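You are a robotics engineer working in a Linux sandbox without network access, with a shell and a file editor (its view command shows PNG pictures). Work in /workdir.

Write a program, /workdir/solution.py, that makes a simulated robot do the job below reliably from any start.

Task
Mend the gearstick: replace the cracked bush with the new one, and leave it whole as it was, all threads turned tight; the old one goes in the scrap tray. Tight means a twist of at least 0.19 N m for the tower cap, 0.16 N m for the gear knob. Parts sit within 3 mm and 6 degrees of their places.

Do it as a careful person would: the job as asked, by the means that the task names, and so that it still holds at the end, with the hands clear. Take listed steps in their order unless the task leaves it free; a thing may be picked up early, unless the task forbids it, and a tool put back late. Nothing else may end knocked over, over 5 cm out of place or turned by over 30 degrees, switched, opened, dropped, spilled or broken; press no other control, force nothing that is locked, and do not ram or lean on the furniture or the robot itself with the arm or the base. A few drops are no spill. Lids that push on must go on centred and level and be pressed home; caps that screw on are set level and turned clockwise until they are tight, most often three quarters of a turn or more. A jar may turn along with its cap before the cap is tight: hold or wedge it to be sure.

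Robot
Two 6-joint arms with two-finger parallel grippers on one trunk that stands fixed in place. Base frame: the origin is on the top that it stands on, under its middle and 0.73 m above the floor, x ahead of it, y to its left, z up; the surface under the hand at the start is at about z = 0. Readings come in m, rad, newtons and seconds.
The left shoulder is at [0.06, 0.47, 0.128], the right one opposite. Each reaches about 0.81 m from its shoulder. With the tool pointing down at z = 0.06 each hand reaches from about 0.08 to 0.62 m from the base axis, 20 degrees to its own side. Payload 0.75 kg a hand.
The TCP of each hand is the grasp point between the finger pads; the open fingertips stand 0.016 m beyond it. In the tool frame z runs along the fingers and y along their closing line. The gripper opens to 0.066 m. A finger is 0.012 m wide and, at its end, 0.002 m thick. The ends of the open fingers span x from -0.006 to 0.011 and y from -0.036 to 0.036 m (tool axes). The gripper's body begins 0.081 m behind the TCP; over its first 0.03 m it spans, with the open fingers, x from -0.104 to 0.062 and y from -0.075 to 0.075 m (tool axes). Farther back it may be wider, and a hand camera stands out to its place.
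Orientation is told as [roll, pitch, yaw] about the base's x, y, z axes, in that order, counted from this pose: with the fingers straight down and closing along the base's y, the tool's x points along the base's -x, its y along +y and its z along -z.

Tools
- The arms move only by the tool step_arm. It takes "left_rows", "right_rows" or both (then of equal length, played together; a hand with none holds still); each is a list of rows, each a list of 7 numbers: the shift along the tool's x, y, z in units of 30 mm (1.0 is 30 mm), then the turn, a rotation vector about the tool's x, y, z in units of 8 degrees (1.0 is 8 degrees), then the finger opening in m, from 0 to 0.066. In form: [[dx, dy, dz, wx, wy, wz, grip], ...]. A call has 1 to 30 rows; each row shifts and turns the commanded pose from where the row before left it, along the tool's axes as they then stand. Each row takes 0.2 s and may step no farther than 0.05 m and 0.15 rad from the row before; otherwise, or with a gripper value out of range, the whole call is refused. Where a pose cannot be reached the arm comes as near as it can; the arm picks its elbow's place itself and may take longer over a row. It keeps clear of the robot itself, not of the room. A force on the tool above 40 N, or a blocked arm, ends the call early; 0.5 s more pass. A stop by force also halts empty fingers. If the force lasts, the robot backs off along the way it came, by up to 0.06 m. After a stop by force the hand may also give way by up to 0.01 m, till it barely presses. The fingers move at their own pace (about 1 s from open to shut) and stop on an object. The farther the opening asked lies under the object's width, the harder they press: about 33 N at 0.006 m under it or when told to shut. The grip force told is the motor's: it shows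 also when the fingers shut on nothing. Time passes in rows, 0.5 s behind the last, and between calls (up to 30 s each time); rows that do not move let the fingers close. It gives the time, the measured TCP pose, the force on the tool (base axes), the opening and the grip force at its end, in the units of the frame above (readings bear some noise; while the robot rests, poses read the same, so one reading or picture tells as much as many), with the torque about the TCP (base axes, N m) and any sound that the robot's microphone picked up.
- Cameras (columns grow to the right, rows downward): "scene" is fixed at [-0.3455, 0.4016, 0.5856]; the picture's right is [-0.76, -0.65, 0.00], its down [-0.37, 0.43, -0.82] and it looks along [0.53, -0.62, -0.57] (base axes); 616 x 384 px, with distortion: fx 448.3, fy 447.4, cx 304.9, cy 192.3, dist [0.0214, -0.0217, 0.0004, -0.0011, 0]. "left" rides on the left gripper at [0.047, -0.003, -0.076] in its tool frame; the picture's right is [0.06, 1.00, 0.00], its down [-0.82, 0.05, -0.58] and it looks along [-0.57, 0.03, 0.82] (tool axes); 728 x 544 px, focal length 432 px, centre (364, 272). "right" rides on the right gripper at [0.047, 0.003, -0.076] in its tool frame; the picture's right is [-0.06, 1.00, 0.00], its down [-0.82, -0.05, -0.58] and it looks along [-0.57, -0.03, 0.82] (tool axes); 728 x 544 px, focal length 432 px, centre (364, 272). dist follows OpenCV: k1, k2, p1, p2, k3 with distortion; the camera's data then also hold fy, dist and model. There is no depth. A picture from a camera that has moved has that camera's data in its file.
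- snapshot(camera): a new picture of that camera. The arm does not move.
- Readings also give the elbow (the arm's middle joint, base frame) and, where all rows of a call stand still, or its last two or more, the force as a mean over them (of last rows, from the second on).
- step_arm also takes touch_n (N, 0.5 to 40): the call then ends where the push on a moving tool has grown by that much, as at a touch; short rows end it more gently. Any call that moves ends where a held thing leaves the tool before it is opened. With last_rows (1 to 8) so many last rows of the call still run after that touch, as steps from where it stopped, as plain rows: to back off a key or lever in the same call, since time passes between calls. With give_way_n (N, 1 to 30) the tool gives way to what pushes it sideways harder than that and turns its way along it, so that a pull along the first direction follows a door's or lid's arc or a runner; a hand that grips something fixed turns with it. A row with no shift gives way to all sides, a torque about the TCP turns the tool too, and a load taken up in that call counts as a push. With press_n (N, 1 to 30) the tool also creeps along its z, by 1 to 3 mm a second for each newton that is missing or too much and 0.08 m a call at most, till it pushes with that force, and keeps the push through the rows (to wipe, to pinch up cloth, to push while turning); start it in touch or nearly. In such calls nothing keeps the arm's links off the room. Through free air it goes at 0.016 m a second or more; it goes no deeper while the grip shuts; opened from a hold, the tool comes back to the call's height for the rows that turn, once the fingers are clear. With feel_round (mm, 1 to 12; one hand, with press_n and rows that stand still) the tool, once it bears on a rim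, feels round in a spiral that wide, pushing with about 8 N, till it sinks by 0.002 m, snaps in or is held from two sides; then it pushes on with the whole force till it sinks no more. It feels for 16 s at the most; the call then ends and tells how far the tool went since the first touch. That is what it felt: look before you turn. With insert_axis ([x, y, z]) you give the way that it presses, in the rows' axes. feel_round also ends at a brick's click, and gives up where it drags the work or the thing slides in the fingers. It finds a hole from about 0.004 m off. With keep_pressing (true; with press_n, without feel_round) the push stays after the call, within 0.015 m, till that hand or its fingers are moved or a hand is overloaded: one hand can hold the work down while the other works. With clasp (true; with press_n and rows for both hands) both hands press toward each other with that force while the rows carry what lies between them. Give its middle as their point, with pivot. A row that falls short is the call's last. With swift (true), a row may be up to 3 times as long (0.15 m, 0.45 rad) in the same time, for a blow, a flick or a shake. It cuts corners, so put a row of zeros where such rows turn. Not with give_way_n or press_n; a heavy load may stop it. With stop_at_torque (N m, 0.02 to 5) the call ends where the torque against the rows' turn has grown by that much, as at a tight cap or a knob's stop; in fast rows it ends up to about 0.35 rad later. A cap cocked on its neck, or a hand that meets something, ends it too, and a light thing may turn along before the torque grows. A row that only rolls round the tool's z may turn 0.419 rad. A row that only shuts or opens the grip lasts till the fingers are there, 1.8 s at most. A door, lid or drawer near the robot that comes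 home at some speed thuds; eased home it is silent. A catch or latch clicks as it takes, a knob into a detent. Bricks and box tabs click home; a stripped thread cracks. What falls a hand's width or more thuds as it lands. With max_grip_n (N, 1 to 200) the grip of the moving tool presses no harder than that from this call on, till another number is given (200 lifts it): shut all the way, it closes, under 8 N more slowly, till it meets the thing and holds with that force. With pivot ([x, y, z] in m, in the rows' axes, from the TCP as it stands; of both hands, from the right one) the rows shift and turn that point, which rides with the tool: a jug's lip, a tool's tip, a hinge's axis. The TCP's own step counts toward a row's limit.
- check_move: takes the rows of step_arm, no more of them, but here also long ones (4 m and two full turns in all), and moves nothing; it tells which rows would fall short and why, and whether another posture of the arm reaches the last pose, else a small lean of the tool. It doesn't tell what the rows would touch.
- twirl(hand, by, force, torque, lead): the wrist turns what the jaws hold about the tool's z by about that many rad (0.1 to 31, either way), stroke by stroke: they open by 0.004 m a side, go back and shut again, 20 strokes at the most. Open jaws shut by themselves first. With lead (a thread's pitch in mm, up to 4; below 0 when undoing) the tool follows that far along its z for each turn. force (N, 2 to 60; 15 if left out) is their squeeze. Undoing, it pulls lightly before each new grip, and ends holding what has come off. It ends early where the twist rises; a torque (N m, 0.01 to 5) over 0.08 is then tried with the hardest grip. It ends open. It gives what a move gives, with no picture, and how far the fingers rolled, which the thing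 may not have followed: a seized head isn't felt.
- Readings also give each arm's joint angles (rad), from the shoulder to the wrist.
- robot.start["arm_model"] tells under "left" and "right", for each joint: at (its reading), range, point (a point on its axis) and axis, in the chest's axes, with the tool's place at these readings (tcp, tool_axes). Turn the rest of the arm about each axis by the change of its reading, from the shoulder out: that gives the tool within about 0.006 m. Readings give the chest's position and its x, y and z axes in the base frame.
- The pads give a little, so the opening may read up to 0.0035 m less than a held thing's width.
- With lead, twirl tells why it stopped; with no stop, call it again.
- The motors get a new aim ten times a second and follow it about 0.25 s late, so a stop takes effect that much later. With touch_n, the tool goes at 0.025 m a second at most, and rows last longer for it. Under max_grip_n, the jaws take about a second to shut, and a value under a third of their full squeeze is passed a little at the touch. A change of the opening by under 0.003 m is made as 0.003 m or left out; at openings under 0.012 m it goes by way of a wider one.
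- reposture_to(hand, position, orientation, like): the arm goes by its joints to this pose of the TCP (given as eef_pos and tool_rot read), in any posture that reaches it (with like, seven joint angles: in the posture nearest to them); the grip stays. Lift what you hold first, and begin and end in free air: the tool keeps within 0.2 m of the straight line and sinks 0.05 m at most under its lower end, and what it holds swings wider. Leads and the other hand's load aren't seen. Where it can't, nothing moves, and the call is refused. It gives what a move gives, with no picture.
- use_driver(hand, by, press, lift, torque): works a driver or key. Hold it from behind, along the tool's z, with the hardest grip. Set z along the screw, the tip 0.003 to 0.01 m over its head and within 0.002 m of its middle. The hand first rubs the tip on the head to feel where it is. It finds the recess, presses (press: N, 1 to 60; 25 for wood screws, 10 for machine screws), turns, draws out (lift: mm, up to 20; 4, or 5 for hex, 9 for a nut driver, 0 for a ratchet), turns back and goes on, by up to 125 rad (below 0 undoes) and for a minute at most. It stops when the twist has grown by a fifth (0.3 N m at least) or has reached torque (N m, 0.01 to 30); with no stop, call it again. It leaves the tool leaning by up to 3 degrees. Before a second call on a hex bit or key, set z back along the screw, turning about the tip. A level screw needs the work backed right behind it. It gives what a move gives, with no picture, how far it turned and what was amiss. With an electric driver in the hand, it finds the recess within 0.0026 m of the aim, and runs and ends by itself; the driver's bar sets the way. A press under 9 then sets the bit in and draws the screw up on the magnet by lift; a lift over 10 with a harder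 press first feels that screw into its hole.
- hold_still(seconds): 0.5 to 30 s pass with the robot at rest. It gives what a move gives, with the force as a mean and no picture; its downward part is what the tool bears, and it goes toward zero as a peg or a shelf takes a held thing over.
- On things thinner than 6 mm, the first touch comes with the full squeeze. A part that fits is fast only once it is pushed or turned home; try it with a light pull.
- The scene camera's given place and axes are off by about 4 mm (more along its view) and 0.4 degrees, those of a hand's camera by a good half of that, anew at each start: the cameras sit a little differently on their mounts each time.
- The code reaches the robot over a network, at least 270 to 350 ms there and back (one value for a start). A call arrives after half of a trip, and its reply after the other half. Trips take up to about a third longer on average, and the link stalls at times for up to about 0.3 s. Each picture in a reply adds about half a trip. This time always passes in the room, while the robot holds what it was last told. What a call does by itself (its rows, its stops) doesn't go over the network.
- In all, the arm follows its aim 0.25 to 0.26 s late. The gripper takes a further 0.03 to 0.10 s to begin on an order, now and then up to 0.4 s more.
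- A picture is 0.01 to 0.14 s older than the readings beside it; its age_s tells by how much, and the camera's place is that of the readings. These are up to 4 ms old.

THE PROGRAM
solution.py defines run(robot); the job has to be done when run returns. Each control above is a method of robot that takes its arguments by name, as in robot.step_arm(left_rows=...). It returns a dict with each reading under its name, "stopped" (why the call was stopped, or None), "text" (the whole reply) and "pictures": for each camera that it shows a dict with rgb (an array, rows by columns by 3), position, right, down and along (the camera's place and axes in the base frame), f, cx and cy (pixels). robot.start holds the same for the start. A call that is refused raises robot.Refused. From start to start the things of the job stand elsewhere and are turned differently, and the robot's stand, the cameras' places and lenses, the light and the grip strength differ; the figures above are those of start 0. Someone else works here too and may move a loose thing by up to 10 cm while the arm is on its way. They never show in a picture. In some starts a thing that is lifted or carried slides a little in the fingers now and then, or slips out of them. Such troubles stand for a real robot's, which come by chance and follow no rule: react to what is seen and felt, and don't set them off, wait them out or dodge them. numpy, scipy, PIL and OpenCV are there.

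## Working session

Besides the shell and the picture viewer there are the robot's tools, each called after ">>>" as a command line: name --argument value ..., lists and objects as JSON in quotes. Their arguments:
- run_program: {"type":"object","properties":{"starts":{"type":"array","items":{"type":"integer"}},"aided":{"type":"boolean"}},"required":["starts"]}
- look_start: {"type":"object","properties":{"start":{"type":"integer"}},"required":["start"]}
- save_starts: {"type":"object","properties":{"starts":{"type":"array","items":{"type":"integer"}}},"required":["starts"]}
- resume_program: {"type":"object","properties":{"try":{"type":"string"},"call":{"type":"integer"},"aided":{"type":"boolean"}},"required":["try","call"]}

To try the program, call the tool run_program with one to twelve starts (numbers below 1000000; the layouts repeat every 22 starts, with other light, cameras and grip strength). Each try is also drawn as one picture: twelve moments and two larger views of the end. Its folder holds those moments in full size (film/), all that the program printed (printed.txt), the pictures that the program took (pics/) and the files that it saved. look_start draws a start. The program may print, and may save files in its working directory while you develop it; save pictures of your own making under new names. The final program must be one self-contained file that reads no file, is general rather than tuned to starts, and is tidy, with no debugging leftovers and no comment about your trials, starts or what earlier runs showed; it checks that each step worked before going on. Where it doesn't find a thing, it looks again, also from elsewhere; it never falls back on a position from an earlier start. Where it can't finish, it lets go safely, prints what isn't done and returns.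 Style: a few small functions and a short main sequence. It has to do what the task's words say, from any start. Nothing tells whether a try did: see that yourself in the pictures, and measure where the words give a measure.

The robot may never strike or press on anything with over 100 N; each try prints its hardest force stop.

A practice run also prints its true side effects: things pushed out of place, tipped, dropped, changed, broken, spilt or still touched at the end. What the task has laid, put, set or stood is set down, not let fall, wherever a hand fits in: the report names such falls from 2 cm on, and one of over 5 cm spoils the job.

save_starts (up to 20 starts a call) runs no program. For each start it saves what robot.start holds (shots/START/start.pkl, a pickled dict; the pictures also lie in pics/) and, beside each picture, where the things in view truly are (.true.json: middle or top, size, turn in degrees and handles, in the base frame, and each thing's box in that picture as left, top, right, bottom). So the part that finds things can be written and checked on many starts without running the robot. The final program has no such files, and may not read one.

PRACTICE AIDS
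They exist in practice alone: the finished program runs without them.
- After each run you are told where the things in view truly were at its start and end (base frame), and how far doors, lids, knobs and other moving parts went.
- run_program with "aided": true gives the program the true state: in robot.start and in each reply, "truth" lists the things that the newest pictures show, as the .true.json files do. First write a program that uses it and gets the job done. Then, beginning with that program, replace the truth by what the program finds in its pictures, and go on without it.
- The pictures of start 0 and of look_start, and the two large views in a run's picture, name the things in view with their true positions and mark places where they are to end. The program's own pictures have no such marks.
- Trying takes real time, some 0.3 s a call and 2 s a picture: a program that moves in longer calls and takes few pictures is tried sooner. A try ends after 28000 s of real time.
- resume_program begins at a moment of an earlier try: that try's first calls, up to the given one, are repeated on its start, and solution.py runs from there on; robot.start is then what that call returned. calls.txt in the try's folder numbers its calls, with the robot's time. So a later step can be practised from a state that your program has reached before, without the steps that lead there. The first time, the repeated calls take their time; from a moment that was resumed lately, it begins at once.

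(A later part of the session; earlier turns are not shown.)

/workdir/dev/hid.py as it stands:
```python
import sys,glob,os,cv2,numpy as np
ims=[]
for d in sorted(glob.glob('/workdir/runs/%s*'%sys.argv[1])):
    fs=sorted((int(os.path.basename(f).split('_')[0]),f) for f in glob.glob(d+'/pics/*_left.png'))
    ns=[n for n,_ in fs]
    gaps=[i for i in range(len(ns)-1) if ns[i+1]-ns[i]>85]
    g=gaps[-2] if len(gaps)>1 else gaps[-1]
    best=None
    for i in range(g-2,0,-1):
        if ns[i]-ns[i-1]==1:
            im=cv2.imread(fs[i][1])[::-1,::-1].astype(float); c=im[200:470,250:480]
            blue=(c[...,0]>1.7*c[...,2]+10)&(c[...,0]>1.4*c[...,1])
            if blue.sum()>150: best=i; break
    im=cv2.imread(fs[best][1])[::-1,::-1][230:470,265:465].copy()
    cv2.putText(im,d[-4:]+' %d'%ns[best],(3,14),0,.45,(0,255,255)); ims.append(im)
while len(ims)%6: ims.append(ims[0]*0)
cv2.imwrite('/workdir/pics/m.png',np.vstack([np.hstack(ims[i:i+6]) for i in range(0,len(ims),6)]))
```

>>> run_program --starts '[4011,5000,5001,5002,5003,5004,5005,5006,5007,5008,5009,5010]'

```text
start 4011: the program ran to its end; ended at 1388 s after 941 calls; force stops 0; side effects: none; picture: runs/081_start4011/film.png
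truly, at the start (base frame, m): gearstick middle [0.18, -0.015, 0.031], turned -90.0 degrees; new bush middle [0.185, 0.155, 0.019], turned 116.0 degrees; lever gaiter middle [0.18, -0.015, 0.113], turned -90.0 degrees; tower cap middle [0.18, -0.015, 0.077], turned -90.0 degrees; gear knob middle [0.18, -0.015, 0.169], turned -90.0 degrees; scrap tray top [0.097, -0.251, 0.004], turned 107.0 degrees; gearstick leaflet middle [0.538, 0.079, 0.133], turned -104.0 degrees; yellow test lead middle [0.353, -0.48, 0.003]; spare parts board middle [0.162, 0.219, 0.005], turned -109.0 degrees; yellow plug middle [0.509, -0.46, 0.007], turned 90.0 degrees; blue test lead middle [0.353, -0.54, 0.003]; yellow plug middle [0.509, -0.5, 0.007], turned 90.0 degrees; blue plug middle [0.509, -0.52, 0.007], turned 90.0 degrees; blue plug middle [0.509, -0.56, 0.007], turned 90.0 degrees; scrap tray middle [0.097, -0.251, 0.018], turned -73.0 degrees
truly, at the end (base frame, m): gearstick middle [0.181, -0.013, 0.031], turned -89.0 degrees; gear lever rod middle [0.181, -0.013, 0.093], turned -91.0 degrees; lever gaiter middle [0.181, -0.014, 0.113], turned -89.0 degrees; tower cap middle [0.181, -0.013, 0.077], turned 139.0 degrees; gear knob middle [0.181, -0.013, 0.169], turned 28.0 degrees; cracked bush middle [0.096, -0.223, 0.014], turned -88.0 degrees; scrap tray top [0.097, -0.251, 0.004], turned 107.0 degrees; red test lead middle [0.353, 0.45, 0.003]; spare parts board middle [0.162, 0.219, 0.005], turned -109.0 degrees; yellow test lead middle [0.353, -0.48, 0.003]; green test lead middle [0.353, 0.51, 0.003]; scrap tray middle [0.097, -0.251, 0.018], turned -73.0 degrees; blue test lead middle [0.353, -0.54, 0.003]; red plug middle [0.509, 0.43, 0.007], turned 90.0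 degrees; yellow plug middle [0.509, -0.46, 0.007], turned 90.0 degrees; white test lead middle [0.353, 0.57, 0.003]
The gearstick is mended.

start 5000: the program ran to its end; ended at 1417 s after 956 calls; force stops 0; side effects: none; picture: runs/081_start5000/film.png
truly, at the start (base frame, m): gearstick middle [0.18, -0.015, 0.031], turned -90.0 degrees; gear lever rod middle [0.18, -0.015, 0.093], turned -90.0 degrees; new bush middle [0.064, 0.175, 0.016], turned -88.0 degrees; lever gaiter middle [0.18, -0.015, 0.113], turned -90.0 degrees; tower cap middle [0.18, -0.015, 0.077], turned -90.0 degrees; gear knob middle [0.18, -0.015, 0.169], turned -90.0 degrees; scrap tray top [0.199, -0.296, 0.004], turned 71.0 degrees; gearstick leaflet middle [0.527, -0.027, 0.133], turned -85.0 degrees; scrap tray middle [0.199, -0.296, 0.018], turned -109.0 degrees; spare parts board middle [0.14, 0.268, 0.005], turned -66.0 degrees; yellow test lead middle [0.353, -0.48, 0.003]; blue test lead middle [0.353, -0.54, 0.003]; yellow plug middle [0.509, -0.46, 0.007], turned 90.0 degrees; yellow plug middle [0.509, -0.5, 0.007], turned 90.0 degrees; blue plug middle [0.509, -0.52, 0.007], turned 90.0 degrees; red test lead middle [0.353, 0.45, 0.003]
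truly, at the end (base frame, m): gearstick middle [0.179, -0.014, 0.031], turned -91.0 degrees; gear lever rod middle [0.179, -0.014, 0.093], turned -93.0 degrees; lever gaiter middle [0.179, -0.014, 0.113], turned -85.0 degrees; tower cap middle [0.179, -0.014, 0.077], turned 137.0 degrees; gear knob middle [0.179, -0.014, 0.169], turned 26.0 degrees; cracked bush middle [0.206, -0.275, 0.014], turned -119.0 degrees; scrap tray top [0.199, -0.296, 0.004], turned 71.0 degrees; scrap tray middle [0.199, -0.296, 0.018], turned -109.0 degrees; red test lead middle [0.353, 0.45, 0.003]; spare parts board middle [0.141, 0.268, 0.005], turned -66.0 degrees; yellow test lead middle [0.353, -0.48, 0.003]; blue test lead middle [0.353, -0.54, 0.003]; yellow plug middle [0.509, -0.46, 0.007], turned 90.0 degrees; yellow plug middle [0.509, -0.5, 0.007], turned 90.0 degrees; blue plug middle [0.509, -0.52, 0.007], turned 90.0 degrees; blue plug middle [0.509, -0.56, 0.007], turned 90.0 degrees
Trouble (put on the gaiter): the gaiter is not as it was seen
The gearstick is mended.

start 5001: the program ran to its end; ended at 1406 s after 969 calls; force stops 0; side effects: none; picture: runs/081_start5001/film.png
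truly, at the start (base frame, m): gearstick middle [0.18, -0.015, 0.031], turned -90.0 degrees; new bush middle [0.185, 0.155, 0.019], turned 116.0 degrees; lever gaiter middle [0.18, -0.015, 0.113], turned -90.0 degrees; tower cap middle [0.18, -0.015, 0.077], turned -90.0 degrees; gear knob middle [0.18, -0.015, 0.169], turned -90.0 degrees; scrap tray top [0.097, -0.251, 0.004], turned 107.0 degrees; gearstick leaflet middle [0.538, 0.079, 0.133], turned -104.0 degrees; spare parts board middle [0.162, 0.219, 0.005], turned -109.0 degrees; scrap tray middle [0.097, -0.251, 0.018], turned -73.0 degrees; yellow test lead middle [0.353, -0.48, 0.003]; blue test lead middle [0.353, -0.54, 0.003]; yellow plug middle [0.509, -0.5, 0.007], turned 90.0 degrees; blue plug middle [0.509, -0.52, 0.007], turned 90.0 degrees; blue plug middle [0.509, -0.56, 0.007], turned 90.0 degrees
truly, at the end (base frame, m): gearstick middle [0.18, -0.015, 0.031], turned -90.0 degrees; gear lever rod middle [0.18, -0.015, 0.093], turned -92.0 degrees; lever gaiter middle [0.18, -0.015, 0.113], turned -89.0 degrees; tower cap middle [0.18, -0.015, 0.077], turned 135.0 degrees; gear knob middle [0.18, -0.015, 0.169], turned 30.0 degrees; cracked bush middle [0.097, -0.22, 0.014], turned -91.0 degrees; scrap tray top [0.098, -0.251, 0.004], turned 107.0 degrees; red test lead middle [0.353, 0.45, 0.003]; spare parts board middle [0.162, 0.219, 0.005], turned -109.0 degrees; yellow test lead middle [0.353, -0.48, 0.003]; green test lead middle [0.353, 0.51, 0.003]; scrap tray middle [0.098, -0.251, 0.018], turned -73.0 degrees; blue test lead middle [0.353, -0.54, 0.003]; red plug middle [0.509, 0.43, 0.007], turned 90.0 degrees; yellow plug middle [0.509, -0.46, 0.007], turned 90.0 degrees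; white test lead middle [0.353, 0.57, 0.003]
The gearstick is mended.

start 5002: the program ran to its end; ended at 1562 s after 1034 calls; force stops 0; side effects: none; picture: runs/081_start5002/film.png
truly, at the start (base frame, m): gearstick middle [0.13, -0.015, 0.031], turned -90.0 degrees; gear lever rod middle [0.13, -0.015, 0.093], turned -90.0 degrees; new bush middle [0.164, 0.094, 0.016], turned -7.0 degrees; lever gaiter middle [0.13, -0.015, 0.113], turned -90.0 degrees; tower cap middle [0.13, -0.015, 0.077], turned -90.0 degrees; gear knob middle [0.13, -0.015, 0.169], turned -90.0 degrees; scrap tray top [0.047, -0.214, 0.004], turned 95.0 degrees; gearstick leaflet middle [0.506, -0.032, 0.133], turned -93.0 degrees; spare parts board middle [0.133, 0.223, 0.005], turned -101.0 degrees; yellow test lead middle [0.303, -0.48, 0.003]; yellow plug middle [0.459, -0.46, 0.007], turned 90.0 degrees; blue test lead middle [0.303, -0.54, 0.003]; scrap tray middle [0.047, -0.214, 0.018], turned -85.0 degrees; blue plug middle [0.459, -0.56, 0.007], turned 90.0 degrees
truly, at the end (base frame, m): gearstick middle [0.13, -0.015, 0.031], turned -90.0 degrees; gear lever rod middle [0.13, -0.015, 0.093], turned -92.0 degrees; lever gaiter middle [0.13, -0.014, 0.113], turned -91.0 degrees; tower cap middle [0.13, -0.015, 0.077], turned 130.0 degrees; gear knob middle [0.13, -0.015, 0.169], turned 26.0 degrees; cracked bush middle [0.046, -0.191, 0.014], turned -81.0 degrees; scrap tray top [0.047, -0.214, 0.004], turned 95.0 degrees; red test lead middle [0.303, 0.45, 0.003]; yellow test lead middle [0.303, -0.48, 0.003]; green test lead middle [0.303, 0.51, 0.003]; spare parts board middle [0.133, 0.223, 0.005], turned -101.0 degrees; red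 plug middle [0.459, 0.43, 0.007], turned 90.0 degrees; yellow plug middle [0.459, -0.46, 0.007], turned 90.0 degrees; blue test lead middle [0.303, -0.54, 0.003]; red plug middle [0.459, 0.47, 0.007], turned 90.0 degrees; green plug middle [0.459, 0.49, 0.007], turned 90.0 degrees
The gearstick is mended.

start 5003: the program ran to its end; ended at 1349 s after 950 calls; force stops 0; side effects: none; picture: runs/081_start5003/film.png
truly, at the start (base frame, m): gearstick middle [0.13, -0.015, 0.031], turned -90.0 degrees; gear lever rod middle [0.13, -0.015, 0.093], turned -90.0 degrees; new bush middle [0.161, 0.2, 0.019], turned 136.0 degrees; lever gaiter middle [0.13, -0.015, 0.113], turned -90.0 degrees; tower cap middle [0.13, -0.015, 0.077], turned -90.0 degrees; gear knob middle [0.13, -0.015, 0.169], turned -90.0 degrees; scrap tray top [0.147, -0.249, 0.004], turned 122.0 degrees; gearstick leaflet middle [0.48, 0.043, 0.133], turned -98.0 degrees; scrap tray middle [0.147, -0.249, 0.018], turned -58.0 degrees; yellow test lead middle [0.303, -0.48, 0.003]; spare parts board middle [0.105, 0.22, 0.005], turned -100.0 degrees; blue test lead middle [0.303, -0.54, 0.003]; yellow plug middle [0.459, -0.46, 0.007], turned 90.0 degrees; yellow plug middle [0.459, -0.5, 0.007], turned 90.0 degrees
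truly, at the end (base frame, m): gearstick middle [0.131, -0.014, 0.031], turned -89.0 degrees; gear lever rod middle [0.131, -0.014, 0.093], turned -91.0 degrees; lever gaiter middle [0.131, -0.014, 0.113], turned -86.0 degrees; tower cap middle [0.131, -0.014, 0.077], turned 134.0 degrees; gear knob middle [0.131, -0.014, 0.169], turned 29.0 degrees; cracked bush middle [0.138, -0.226, 0.014], turned -96.0 degrees; scrap tray top [0.147, -0.249, 0.004], turned 122.0 degrees; red test lead middle [0.303, 0.45, 0.003]; yellow test lead middle [0.303, -0.48, 0.003]; scrap tray middle [0.147, -0.249, 0.018], turned -58.0 degrees; green test lead middle [0.303, 0.51, 0.003]; red plug middle [0.459, 0.43, 0.007], turned 90.0 degrees; yellow plug middle [0.459, -0.46, 0.007], turned 90.0 degrees; spare parts board middle [0.105, 0.22, 0.005], turned -100.0 degrees; blue test lead middle [0.303, -0.54, 0.003]; red plug middle [0.459, 0.47, 0.007], turned 90.0 degrees
The gearstick is mended.

start 5004: the program ran to its end; ended at 1407 s after 956 calls; force stops 0; side effects: none; picture: runs/081_start5004/film.png
truly, at the start (base frame, m): gearstick middle [0.13, -0.015, 0.031], turned -90.0 degrees; new bush middle [-0.022, 0.25, 0.019], turned 139.0 degrees; lever gaiter middle [0.13, -0.015, 0.113], turned -90.0 degrees; tower cap middle [0.13, -0.015, 0.077], turned -90.0 degrees; gear knob middle [0.13, -0.015, 0.169], turned -90.0 degrees; scrap tray top [0.119, -0.275, 0.004], turned 78.0 degrees; red plug middle [0.459, 0.47, 0.007], turned 90.0 degrees; green plug middle [0.459, 0.49, 0.007], turned 90.0 degrees; red plug middle [0.459, 0.43, 0.007], turned 90.0 degrees; green plug middle [0.459, 0.53, 0.007], turned 90.0 degrees; white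 plug middle [0.459, 0.55, 0.007], turned 90.0 degrees; red test lead middle [0.303, 0.45, 0.003]; green test lead middle [0.303, 0.51, 0.003]; white plug middle [0.459, 0.59, 0.007], turned 90.0 degrees; white test lead middle [0.303, 0.57, 0.003]; gearstick leaflet middle [0.485, -0.073, 0.133], turned -87.0 degrees
truly, at the end (base frame, m): gearstick middle [0.128, -0.011, 0.031], turned -92.0 degrees; gear lever rod middle [0.128, -0.011, 0.093], turned -93.0 degrees; lever gaiter middle [0.128, -0.011, 0.113], turned -90.0 degrees; tower cap middle [0.128, -0.011, 0.077], turned 129.0 degrees; gear knob middle [0.128, -0.011, 0.169], turned 26.0 degrees; cracked bush middle [0.126, -0.249, 0.014], turned -94.0 degrees; scrap tray top [0.119, -0.275, 0.004], turned 78.0 degrees; red test lead middle [0.303, 0.45, 0.003]; yellow test lead middle [0.303, -0.48, 0.003]; scrap tray middle [0.119, -0.275, 0.018], turned -102.0 degrees; green test lead middle [0.303, 0.51, 0.003]; red plug middle [0.459, 0.43, 0.007], turned 90.0 degrees; yellow plug middle [0.459, -0.46, 0.007], turned 90.0 degrees; red plug middle [0.459, 0.47, 0.007], turned 90.0 degrees; blue test lead middle [0.303, -0.54, 0.003]; green plug middle [0.459, 0.49, 0.007], turned 90.0 degrees
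The gearstick is mended.

start 5005: the program ran to its end; ended at 1311 s after 929 calls; force stops 0; side effects: none; picture: runs/081_start5005/film.png
truly, at the start (base frame, m): gearstick middle [0.18, 0.035, 0.031], turned -90.0 degrees; new bush middle [0.045, 0.147, 0.01], turned 35.0 degrees; lever gaiter middle [0.18, 0.035, 0.113], turned -90.0 degrees; tower cap middle [0.18, 0.035, 0.077], turned -90.0 degrees; gear knob middle [0.18, 0.035, 0.169], turned -90.0 degrees; scrap tray top [0.055, -0.24, 0.004], turned 110.0 degrees; gearstick leaflet middle [0.55, 0.048, 0.133], turned -106.0 degrees; spare parts board middle [0.195, 0.254, 0.005], turned -89.0 degrees; scrap tray middle [0.055, -0.24, 0.018], turned -70.0 degrees; yellow test lead middle [0.353, -0.43, 0.003]; yellow plug middle [0.509, -0.41, 0.007], turned 90.0 degrees; blue test lead middle [0.353, -0.49, 0.003]; red plug middle [0.509, 0.48, 0.007], turned 90.0 degrees
truly, at the end (base frame, m): gearstick middle [0.18, 0.036, 0.031], turned -90.0 degrees; gear lever rod middle [0.18, 0.036, 0.093], turned -91.0 degrees; lever gaiter middle [0.179, 0.036, 0.113], turned -166.0 degrees; tower cap middle [0.18, 0.036, 0.077], turned 123.0 degrees; gear knob middle [0.18, 0.036, 0.169], turned 27.0 degrees; cracked bush middle [0.055, -0.214, 0.014], turned -76.0 degrees; scrap tray top [0.055, -0.24, 0.004], turned 110.0 degrees; yellow test lead middle [0.353, -0.43, 0.003]; spare parts board middle [0.195, 0.254, 0.005], turned -89.0 degrees; blue test lead middle [0.353, -0.49, 0.003]; yellow plug middle [0.509, -0.41, 0.007], turned 90.0 degrees; yellow plug middle [0.509, -0.45, 0.007], turned 90.0 degrees; scrap tray middle [0.055, -0.24, 0.018], turned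 -70.0 degrees; blue plug middle [0.509, -0.47, 0.007], turned 90.0 degrees; red plug middle [0.509, 0.48, 0.007], turned 90.0 degrees; blue plug middle [0.509, -0.51, 0.007], turned 90.0 degrees
The gearstick is mended.

start 5006: the program ran to its end; ended at 1487 s after 992 calls; force stops 0; side effects: none; picture: runs/081_start5006/film.png
truly, at the start (base frame, m): gearstick middle [0.13, -0.015, 0.031], turned -90.0 degrees; new bush middle [0.054, 0.243, 0.019], turned 148.0 degrees; lever gaiter middle [0.13, -0.015, 0.113], turned -90.0 degrees; tower cap middle [0.13, -0.015, 0.077], turned -90.0 degrees; gear knob middle [0.13, -0.015, 0.169], turned -90.0 degrees; scrap tray top [0.153, -0.304, 0.004], turned 129.0 degrees; yellow plug middle [0.459, -0.46, 0.007], turned 90.0 degrees; red plug middle [0.459, 0.47, 0.007], turned 90.0 degrees; yellow plug middle [0.459, -0.5, 0.007], turned 90.0 degrees; green plug middle [0.459, 0.49, 0.007], turned 90.0 degrees; red plug middle [0.459, 0.43, 0.007], turned 90.0 degrees; blue plug middle [0.459, -0.52, 0.007], turned 90.0 degrees; green plug middle [0.459, 0.53, 0.007], turned 90.0 degrees; white plug middle [0.459, 0.55, 0.007], turned 90.0 degrees; yellow test lead middle [0.303, -0.48, 0.003]; red test lead middle [0.303, 0.45, 0.003]
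truly, at the end (base frame, m): gearstick middle [0.131, -0.014, 0.031], turned -89.0 degrees; gear lever rod middle [0.131, -0.014, 0.093], turned -91.0 degrees; lever gaiter middle [0.131, -0.014, 0.113], turned -87.0 degrees; tower cap middle [0.131, -0.014, 0.077], turned 131.0 degrees; gear knob middle [0.131, -0.014, 0.169], turned 26.0 degrees; cracked bush middle [0.144, -0.282, 0.014], turned -111.0 degrees; scrap tray top [0.153, -0.304, 0.004], turned 129.0 degrees; red test lead middle [0.303, 0.45, 0.003]; scrap tray middle [0.153, -0.304, 0.018], turned -51.0 degrees; yellow test lead middle [0.303, -0.48, 0.003]; spare parts board middle [0.137, 0.239, 0.005], turned -89.0 degrees; green test lead middle [0.303, 0.51, 0.003]; red plug middle [0.459, 0.43, 0.007], turned 90.0 degrees; red plug middle [0.459, 0.47, 0.007], turned 90.0 degrees; yellow plug middle [0.459, -0.46, 0.007], turned 90.0 degrees; blue test lead middle [0.303, -0.54, 0.003]
The gearstick is mended.

start 5007: the program ran to its end; ended at 1501 s after 1025 calls; force stops 0; side effects: none; picture: runs/081_start5007/film.png
truly, at the start (base frame, m): gearstick middle [0.13, -0.015, 0.031], turned -90.0 degrees; gear lever rod middle [0.13, -0.015, 0.093], turned -90.0 degrees; new bush middle [0.086, 0.247, 0.019], turned 1.0 degrees; lever gaiter middle [0.13, -0.015, 0.113], turned -90.0 degrees; tower cap middle [0.13, -0.015, 0.077], turned -90.0 degrees; gear knob middle [0.13, -0.015, 0.169], turned -90.0 degrees; scrap tray top [0.167, -0.27, 0.004], turned 121.0 degrees; gearstick leaflet middle [0.485, -0.015, 0.133], turned -108.0 degrees; yellow plug middle [0.459, -0.46, 0.007], turned 90.0 degrees; yellow test lead middle [0.303, -0.48, 0.003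]; yellow plug middle [0.459, -0.5, 0.007], turned 90.0 degrees; blue plug middle [0.459, -0.52, 0.007], turned 90.0 degrees; blue test lead middle [0.303, -0.54, 0.003]; blue plug middle [0.459, -0.56, 0.007], turned 90.0 degrees; scrap tray middle [0.167, -0.27, 0.018], turned -59.0 degrees; spare parts board middle [0.066, 0.226, 0.005], turned -122.0 degrees
truly, at the end (base frame, m): gearstick middle [0.128, -0.009, 0.031], turned -92.0 degrees; gear lever rod middle [0.128, -0.009, 0.093], turned -93.0 degrees; lever gaiter middle [0.128, -0.009, 0.113], turned -164.0 degrees; tower cap middle [0.128, -0.009, 0.077], turned 130.0 degrees; gear knob middle [0.128, -0.009, 0.169], turned 96.0 degrees; cracked bush middle [0.16, -0.249, 0.014], turned -112.0 degrees; scrap tray top [0.167, -0.27, 0.004], turned 121.0 degrees; scrap tray middle [0.167, -0.27, 0.018], turned -59.0 degrees; red test lead middle [0.303, 0.45, 0.003]; yellow test lead middle [0.303, -0.48, 0.003]; green test lead middle [0.303, 0.51, 0.003]; red plug middle [0.459, 0.43, 0.007], turned 90.0 degrees; yellow plug middle [0.459, -0.46, 0.007], turned 90.0 degrees; red plug middle [0.459, 0.47, 0.007], turned 90.0 degrees; blue test lead middle [0.303, -0.54, 0.003]; green plug middle [0.459, 0.49, 0.007], turned 90.0 degrees
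The gearstick is mended.

start 5008: the program ran to its end; ended at 1490 s after 988 calls; force stops 0; side effects: none; picture: runs/081_start5008/film.png
truly, at the start (base frame, m): gearstick middle [0.18, 0.035, 0.031], turned -90.0 degrees; new bush middle [0.115, 0.246, 0.019], turned 53.0 degrees; lever gaiter middle [0.18, 0.035, 0.113], turned -90.0 degrees; tower cap middle [0.18, 0.035, 0.077], turned -90.0 degrees; gear knob middle [0.18, 0.035, 0.169], turned -90.0 degrees; scrap tray top [0.167, -0.182, 0.004], turned 53.0 degrees; gearstick leaflet middle [0.538, 0.133, 0.133], turned -91.0 degrees; scrap tray middle [0.167, -0.182, 0.018], turned -127.0 degrees; yellow test lead middle [0.353, -0.43, 0.003]; yellow plug middle [0.509, -0.41, 0.007], turned 90.0 degrees; spare parts board middle [0.086, 0.25, 0.005], turned -74.0 degrees; yellow plug middle [0.509, -0.45, 0.007], turned 90.0 degrees; blue test lead middle [0.353, -0.49, 0.003]; blue plug middle [0.509, -0.47, 0.007], turned 90.0 degrees; blue plug middle [0.509, -0.51, 0.007], turned 90.0 degrees; red test lead middle [0.353, 0.5, 0.003]
truly, at the end (base frame, m): gearstick middle [0.179, 0.038, 0.031], turned -91.0 degrees; gear lever rod middle [0.179, 0.038, 0.093], turned -93.0 degrees; lever gaiter middle [0.179, 0.038, 0.113], turned -89.0 degrees; tower cap middle [0.179, 0.038, 0.077], turned -92.0 degrees; gear knob middle [0.179, 0.038, 0.169], turned -105.0 degrees; cracked bush middle [0.181, -0.175, 0.014], turned -110.0 degrees; scrap tray top [0.167, -0.182, 0.004], turned 53.0 degrees; yellow test lead middle [0.353, -0.43, 0.003]; scrap tray middle [0.167, -0.182, 0.018], turned -127.0 degrees; red test lead middle [0.353, 0.5, 0.003]; blue test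 lead middle [0.353, -0.49, 0.003]; spare parts board middle [0.086, 0.25, 0.005], turned -74.0 degrees; green test lead middle [0.353, 0.56, 0.003]; yellow plug middle [0.509, -0.41, 0.007], turned 90.0 degrees; yellow plug middle [0.509, -0.45, 0.007], turned 90.0 degrees; gearstick leaflet middle [0.538, 0.133, 0.133], turned -91.0 degrees
The gearstick is mended.

start 5009: the program ran to its end; ended at 1415 s after 986 calls; force stops 0; side effects: none; picture: runs/081_start5009/film.png
truly, at the start (base frame, m): gearstick middle [0.18, 0.035, 0.031], turned -90.0 degrees; gear lever rod middle [0.18, 0.035, 0.093], turned -90.0 degrees; new bush middle [0.108, 0.23, 0.019], turned -143.0 degrees; lever gaiter middle [0.18, 0.035, 0.113], turned -90.0 degrees; tower cap middle [0.18, 0.035, 0.077], turned -90.0 degrees; gear knob middle [0.18, 0.035, 0.169], turned -90.0 degrees; scrap tray top [0.129, -0.215, 0.004], turned 97.0 degrees; gearstick leaflet middle [0.541, 0.11, 0.133], turned -78.0 degrees; spare parts board middle [0.117, 0.251, 0.005], turned -90.0 degrees; scrap tray middle [0.129, -0.215, 0.018], turned -83.0 degrees; yellow test lead middle [0.353, -0.43, 0.003]; yellow plug middle [0.509, -0.41, 0.007], turned 90.0 degrees; blue test lead middle [0.353, -0.49, 0.003]; yellow plug middle [0.509, -0.45, 0.007], turned 90.0 degrees; blue plug middle [0.509, -0.47, 0.007], turned 90.0 degrees
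truly, at the end (base frame, m): gearstick middle [0.181, 0.041, 0.031], turned -87.0 degrees; gear lever rod middle [0.181, 0.04, 0.093], turned -89.0 degrees; lever gaiter middle [0.181, 0.041, 0.113], turned -91.0 degrees; tower cap middle [0.181, 0.041, 0.077], turned 145.0 degrees; gear knob middle [0.181, 0.04, 0.169], turned -65.0 degrees; cracked bush middle [0.125, -0.194, 0.014], turned -89.0 degrees; scrap tray top [0.129, -0.215, 0.004], turned 97.0 degrees; yellow test lead middle [0.353, -0.43, 0.003]; blue test lead middle [0.353, -0.49, 0.003]; scrap tray middle [0.129, -0.215, 0.018], turned -83.0 degrees; spare parts board middle [0.117, 0.251, 0.005], turned -90.0 degrees; yellow plug middle [0.509, -0.41, 0.007], turned 90.0 degrees; yellow plug middle [0.509, -0.45, 0.007], turned 90.0 degrees; blue plug middle [0.509, -0.47, 0.007], turned 90.0 degrees; blue plug middle [0.509, -0.51, 0.007], turned 90.0 degrees; gearstick leaflet middle [0.541, 0.11, 0.133], turned -78.0 degrees
The gearstick is mended.

start 5010: the program ran to its end; ended at 1440 s after 976 calls; force stops 0; side effects: none; picture: runs/081_start5010/film.png
truly, at the start (base frame, m): gearstick middle [0.13, -0.015, 0.031], turned -90.0 degrees; gear lever rod middle [0.13, -0.015, 0.093], turned -90.0 degrees; new bush middle [0.142, 0.161, 0.019], turned -159.0 degrees; lever gaiter middle [0.13, -0.015, 0.113], turned -90.0 degrees; tower cap middle [0.13, -0.015, 0.077], turned -90.0 degrees; gear knob middle [0.13, -0.015, 0.169], turned -90.0 degrees; scrap tray top [0.162, -0.195, 0.004], turned 101.0 degrees; gearstick leaflet middle [0.504, 0.042, 0.133], turned -107.0 degrees; scrap tray middle [0.162, -0.195, 0.018], turned -79.0 degrees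; yellow test lead middle [0.303, -0.48, 0.003]; yellow plug middle [0.459, -0.46, 0.007], turned 90.0 degrees; yellow plug middle [0.459, -0.5, 0.007], turned 90.0 degrees; blue plug middle [0.459, -0.52, 0.007], turned 90.0 degrees; blue test lead middle [0.303, -0.54, 0.003]; spare parts board middle [0.071, 0.226, 0.005], turned -64.0 degrees; blue plug middle [0.459, -0.56, 0.007], turned 90.0 degrees
truly, at the end (base frame, m): gearstick middle [0.13, -0.012, 0.031], turned -90.0 degrees; gear lever rod middle [0.13, -0.012, 0.093], turned -92.0 degrees; lever gaiter middle [0.13, -0.012, 0.113], turned -91.0 degrees; tower cap middle [0.13, -0.012, 0.077], turned 130.0 degrees; gear knob middle [0.13, -0.012, 0.169], turned 25.0 degrees; cracked bush middle [0.154, -0.18, 0.014], turned -95.0 degrees; scrap tray top [0.162, -0.195, 0.004], turned 101.0 degrees; red test lead middle [0.303, 0.45, 0.003]; yellow test lead middle [0.303, -0.48, 0.003]; scrap tray middle [0.162, -0.195, 0.018], turned -79.0 degrees; green test lead middle [0.303, 0.51, 0.003]; red plug middle [0.459, 0.43, 0.007], turned 90.0 degrees; yellow plug middle [0.459, -0.46, 0.007], turned 90.0 degrees; red plug middle [0.459, 0.47, 0.007], turned 90.0 degrees; blue test lead middle [0.303, -0.54, 0.003]; green plug middle [0.459, 0.49, 0.007], turned 90.0 degrees
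Trouble (put on the spring): the spring is not in the fingers
The gearstick is mended.
```

```bash
cd /workdir; python dev/hid.py 081; grep -n "twist\|tighten" runs/067_start2013/log.txt | tail -12; sed -n 1,5p runs/081_start5008/calls.txt | cut -c1-250
```

```text
164: 507   793  tighten tower cap left
166: 546   839   twists 0.10 0.16 0.09 0.09 0.09 0.11 0.13 0.09 0.14 0.14 0.13 0.08 0.13 0.06 0.09 0.12 0.09 0.13 0.14 0.11 0.18 0.18 0.19 0.18 0.17 0.11 0.13 0.14 l p[178.3 38.0 91.9] w51.8 Fz1 Mz0.14 q7 -2.72
168: 580   878   twists 0.10 0.10 0.11 0.08 0.06 0.08 0.08 0.13 0.15 0.11 0.13 0.06 0.11 0.08 0.12 0.10 0.14 0.13 0.14 0.14 0.16 0.09 0.15 0.15 0.17 0.16 0.15 0.10 l p[178.8 37.3 87.4] w51.8 Fz3 Mz0.10 q7 -2.72
170: 603   907  twists 0.14 0.12 0.07 0.09 0.08 0.09 0.12 0.12 0.12 0.21 0.35 0.38 0.40 0.50 l p[179.6 36.9 87.8] w51.5 Fz0 Mz0.50 q7 0.45
224: 740  1127  tighten gear knob left
226: 776  1170   twists 0.14 0.10 0.12 0.12 0.12 0.12 0.09 0.13 0.09 0.15 0.10 0.12 0.12 0.11 0.14 0.10 0.10 0.12 0.15 0.13 0.12 0.14 0.13 0.13 0.11 0.13 0.10 0.14 l p[180.1 39.9 190.3] w36.4 Fz0 Mz0.14 q7 -2.71
228: 813  1213   twists 0.07 0.10 0.11 0.13 0.14 0.16 0.17 0.14 0.14 0.12 0.13 0.09 0.14 0.14 0.13 0.11 0.12 0.16 0.09 0.11 0.11 0.13 0.15 0.12 0.12 0.12 0.15 0.10 l p[179.2 41.1 187.0] w36.4 Fz0 Mz0.10 q7 -2.71
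230: 847  1252   twists 0.12 0.11 0.13 0.10 0.08 0.10 0.12 0.10 0.13 0.12 0.11 0.16 0.11 0.10 0.10 0.14 0.09 0.09 0.13 0.12 0.11 0.13 0.10 0.15 0.12 0.14 0.13 0.10 l p[180.5 39.3 183.8] w36.0 Fz-1 Mz0.10 q7 -2.71
232: 882  1293   twists 0.08 0.11 0.12 0.12 0.13 0.15 0.13 0.10 0.11 0.13 0.11 0.12 0.08 0.10 0.14 0.14 0.13 0.15 0.10 0.15 0.12 0.12 0.11 0.10 0.10 0.11 0.16 0.11 l p[179.4 41.7 185.9] w36.4 Fz0 Mz0.11 q7 -2.72
234: 916  1332   twists 0.11 0.13 0.09 0.11 0.09 0.13 0.07 0.12 0.09 0.09 0.11 0.11 0.13 0.08 0.10 0.11 0.12 0.12 0.10 0.13 0.11 0.12 0.08 0.13 0.11 0.12 0.10 0.13 l p[180.5 38.3 182.6] w36.0 Fz2 Mz0.13 q7 -2.69
236: 945  1367  twists 0.11 0.11 0.14 0.12 0.11 0.12 0.11 0.14 0.15 0.16 0.10 0.11 0.11 0.11 0.08 0.13 0.13 0.13 0.20 0.32 0.39 0.41 0.66 l p[178.0 40.5 182.2] w36.4 Fz0 Mz0.66 q7 -1.33
1 1.0 s step_arm
2 2.9 s step_arm
3 4.8 s step_arm
4 6.9 s step_arm
5 9.5 s step_arm
```

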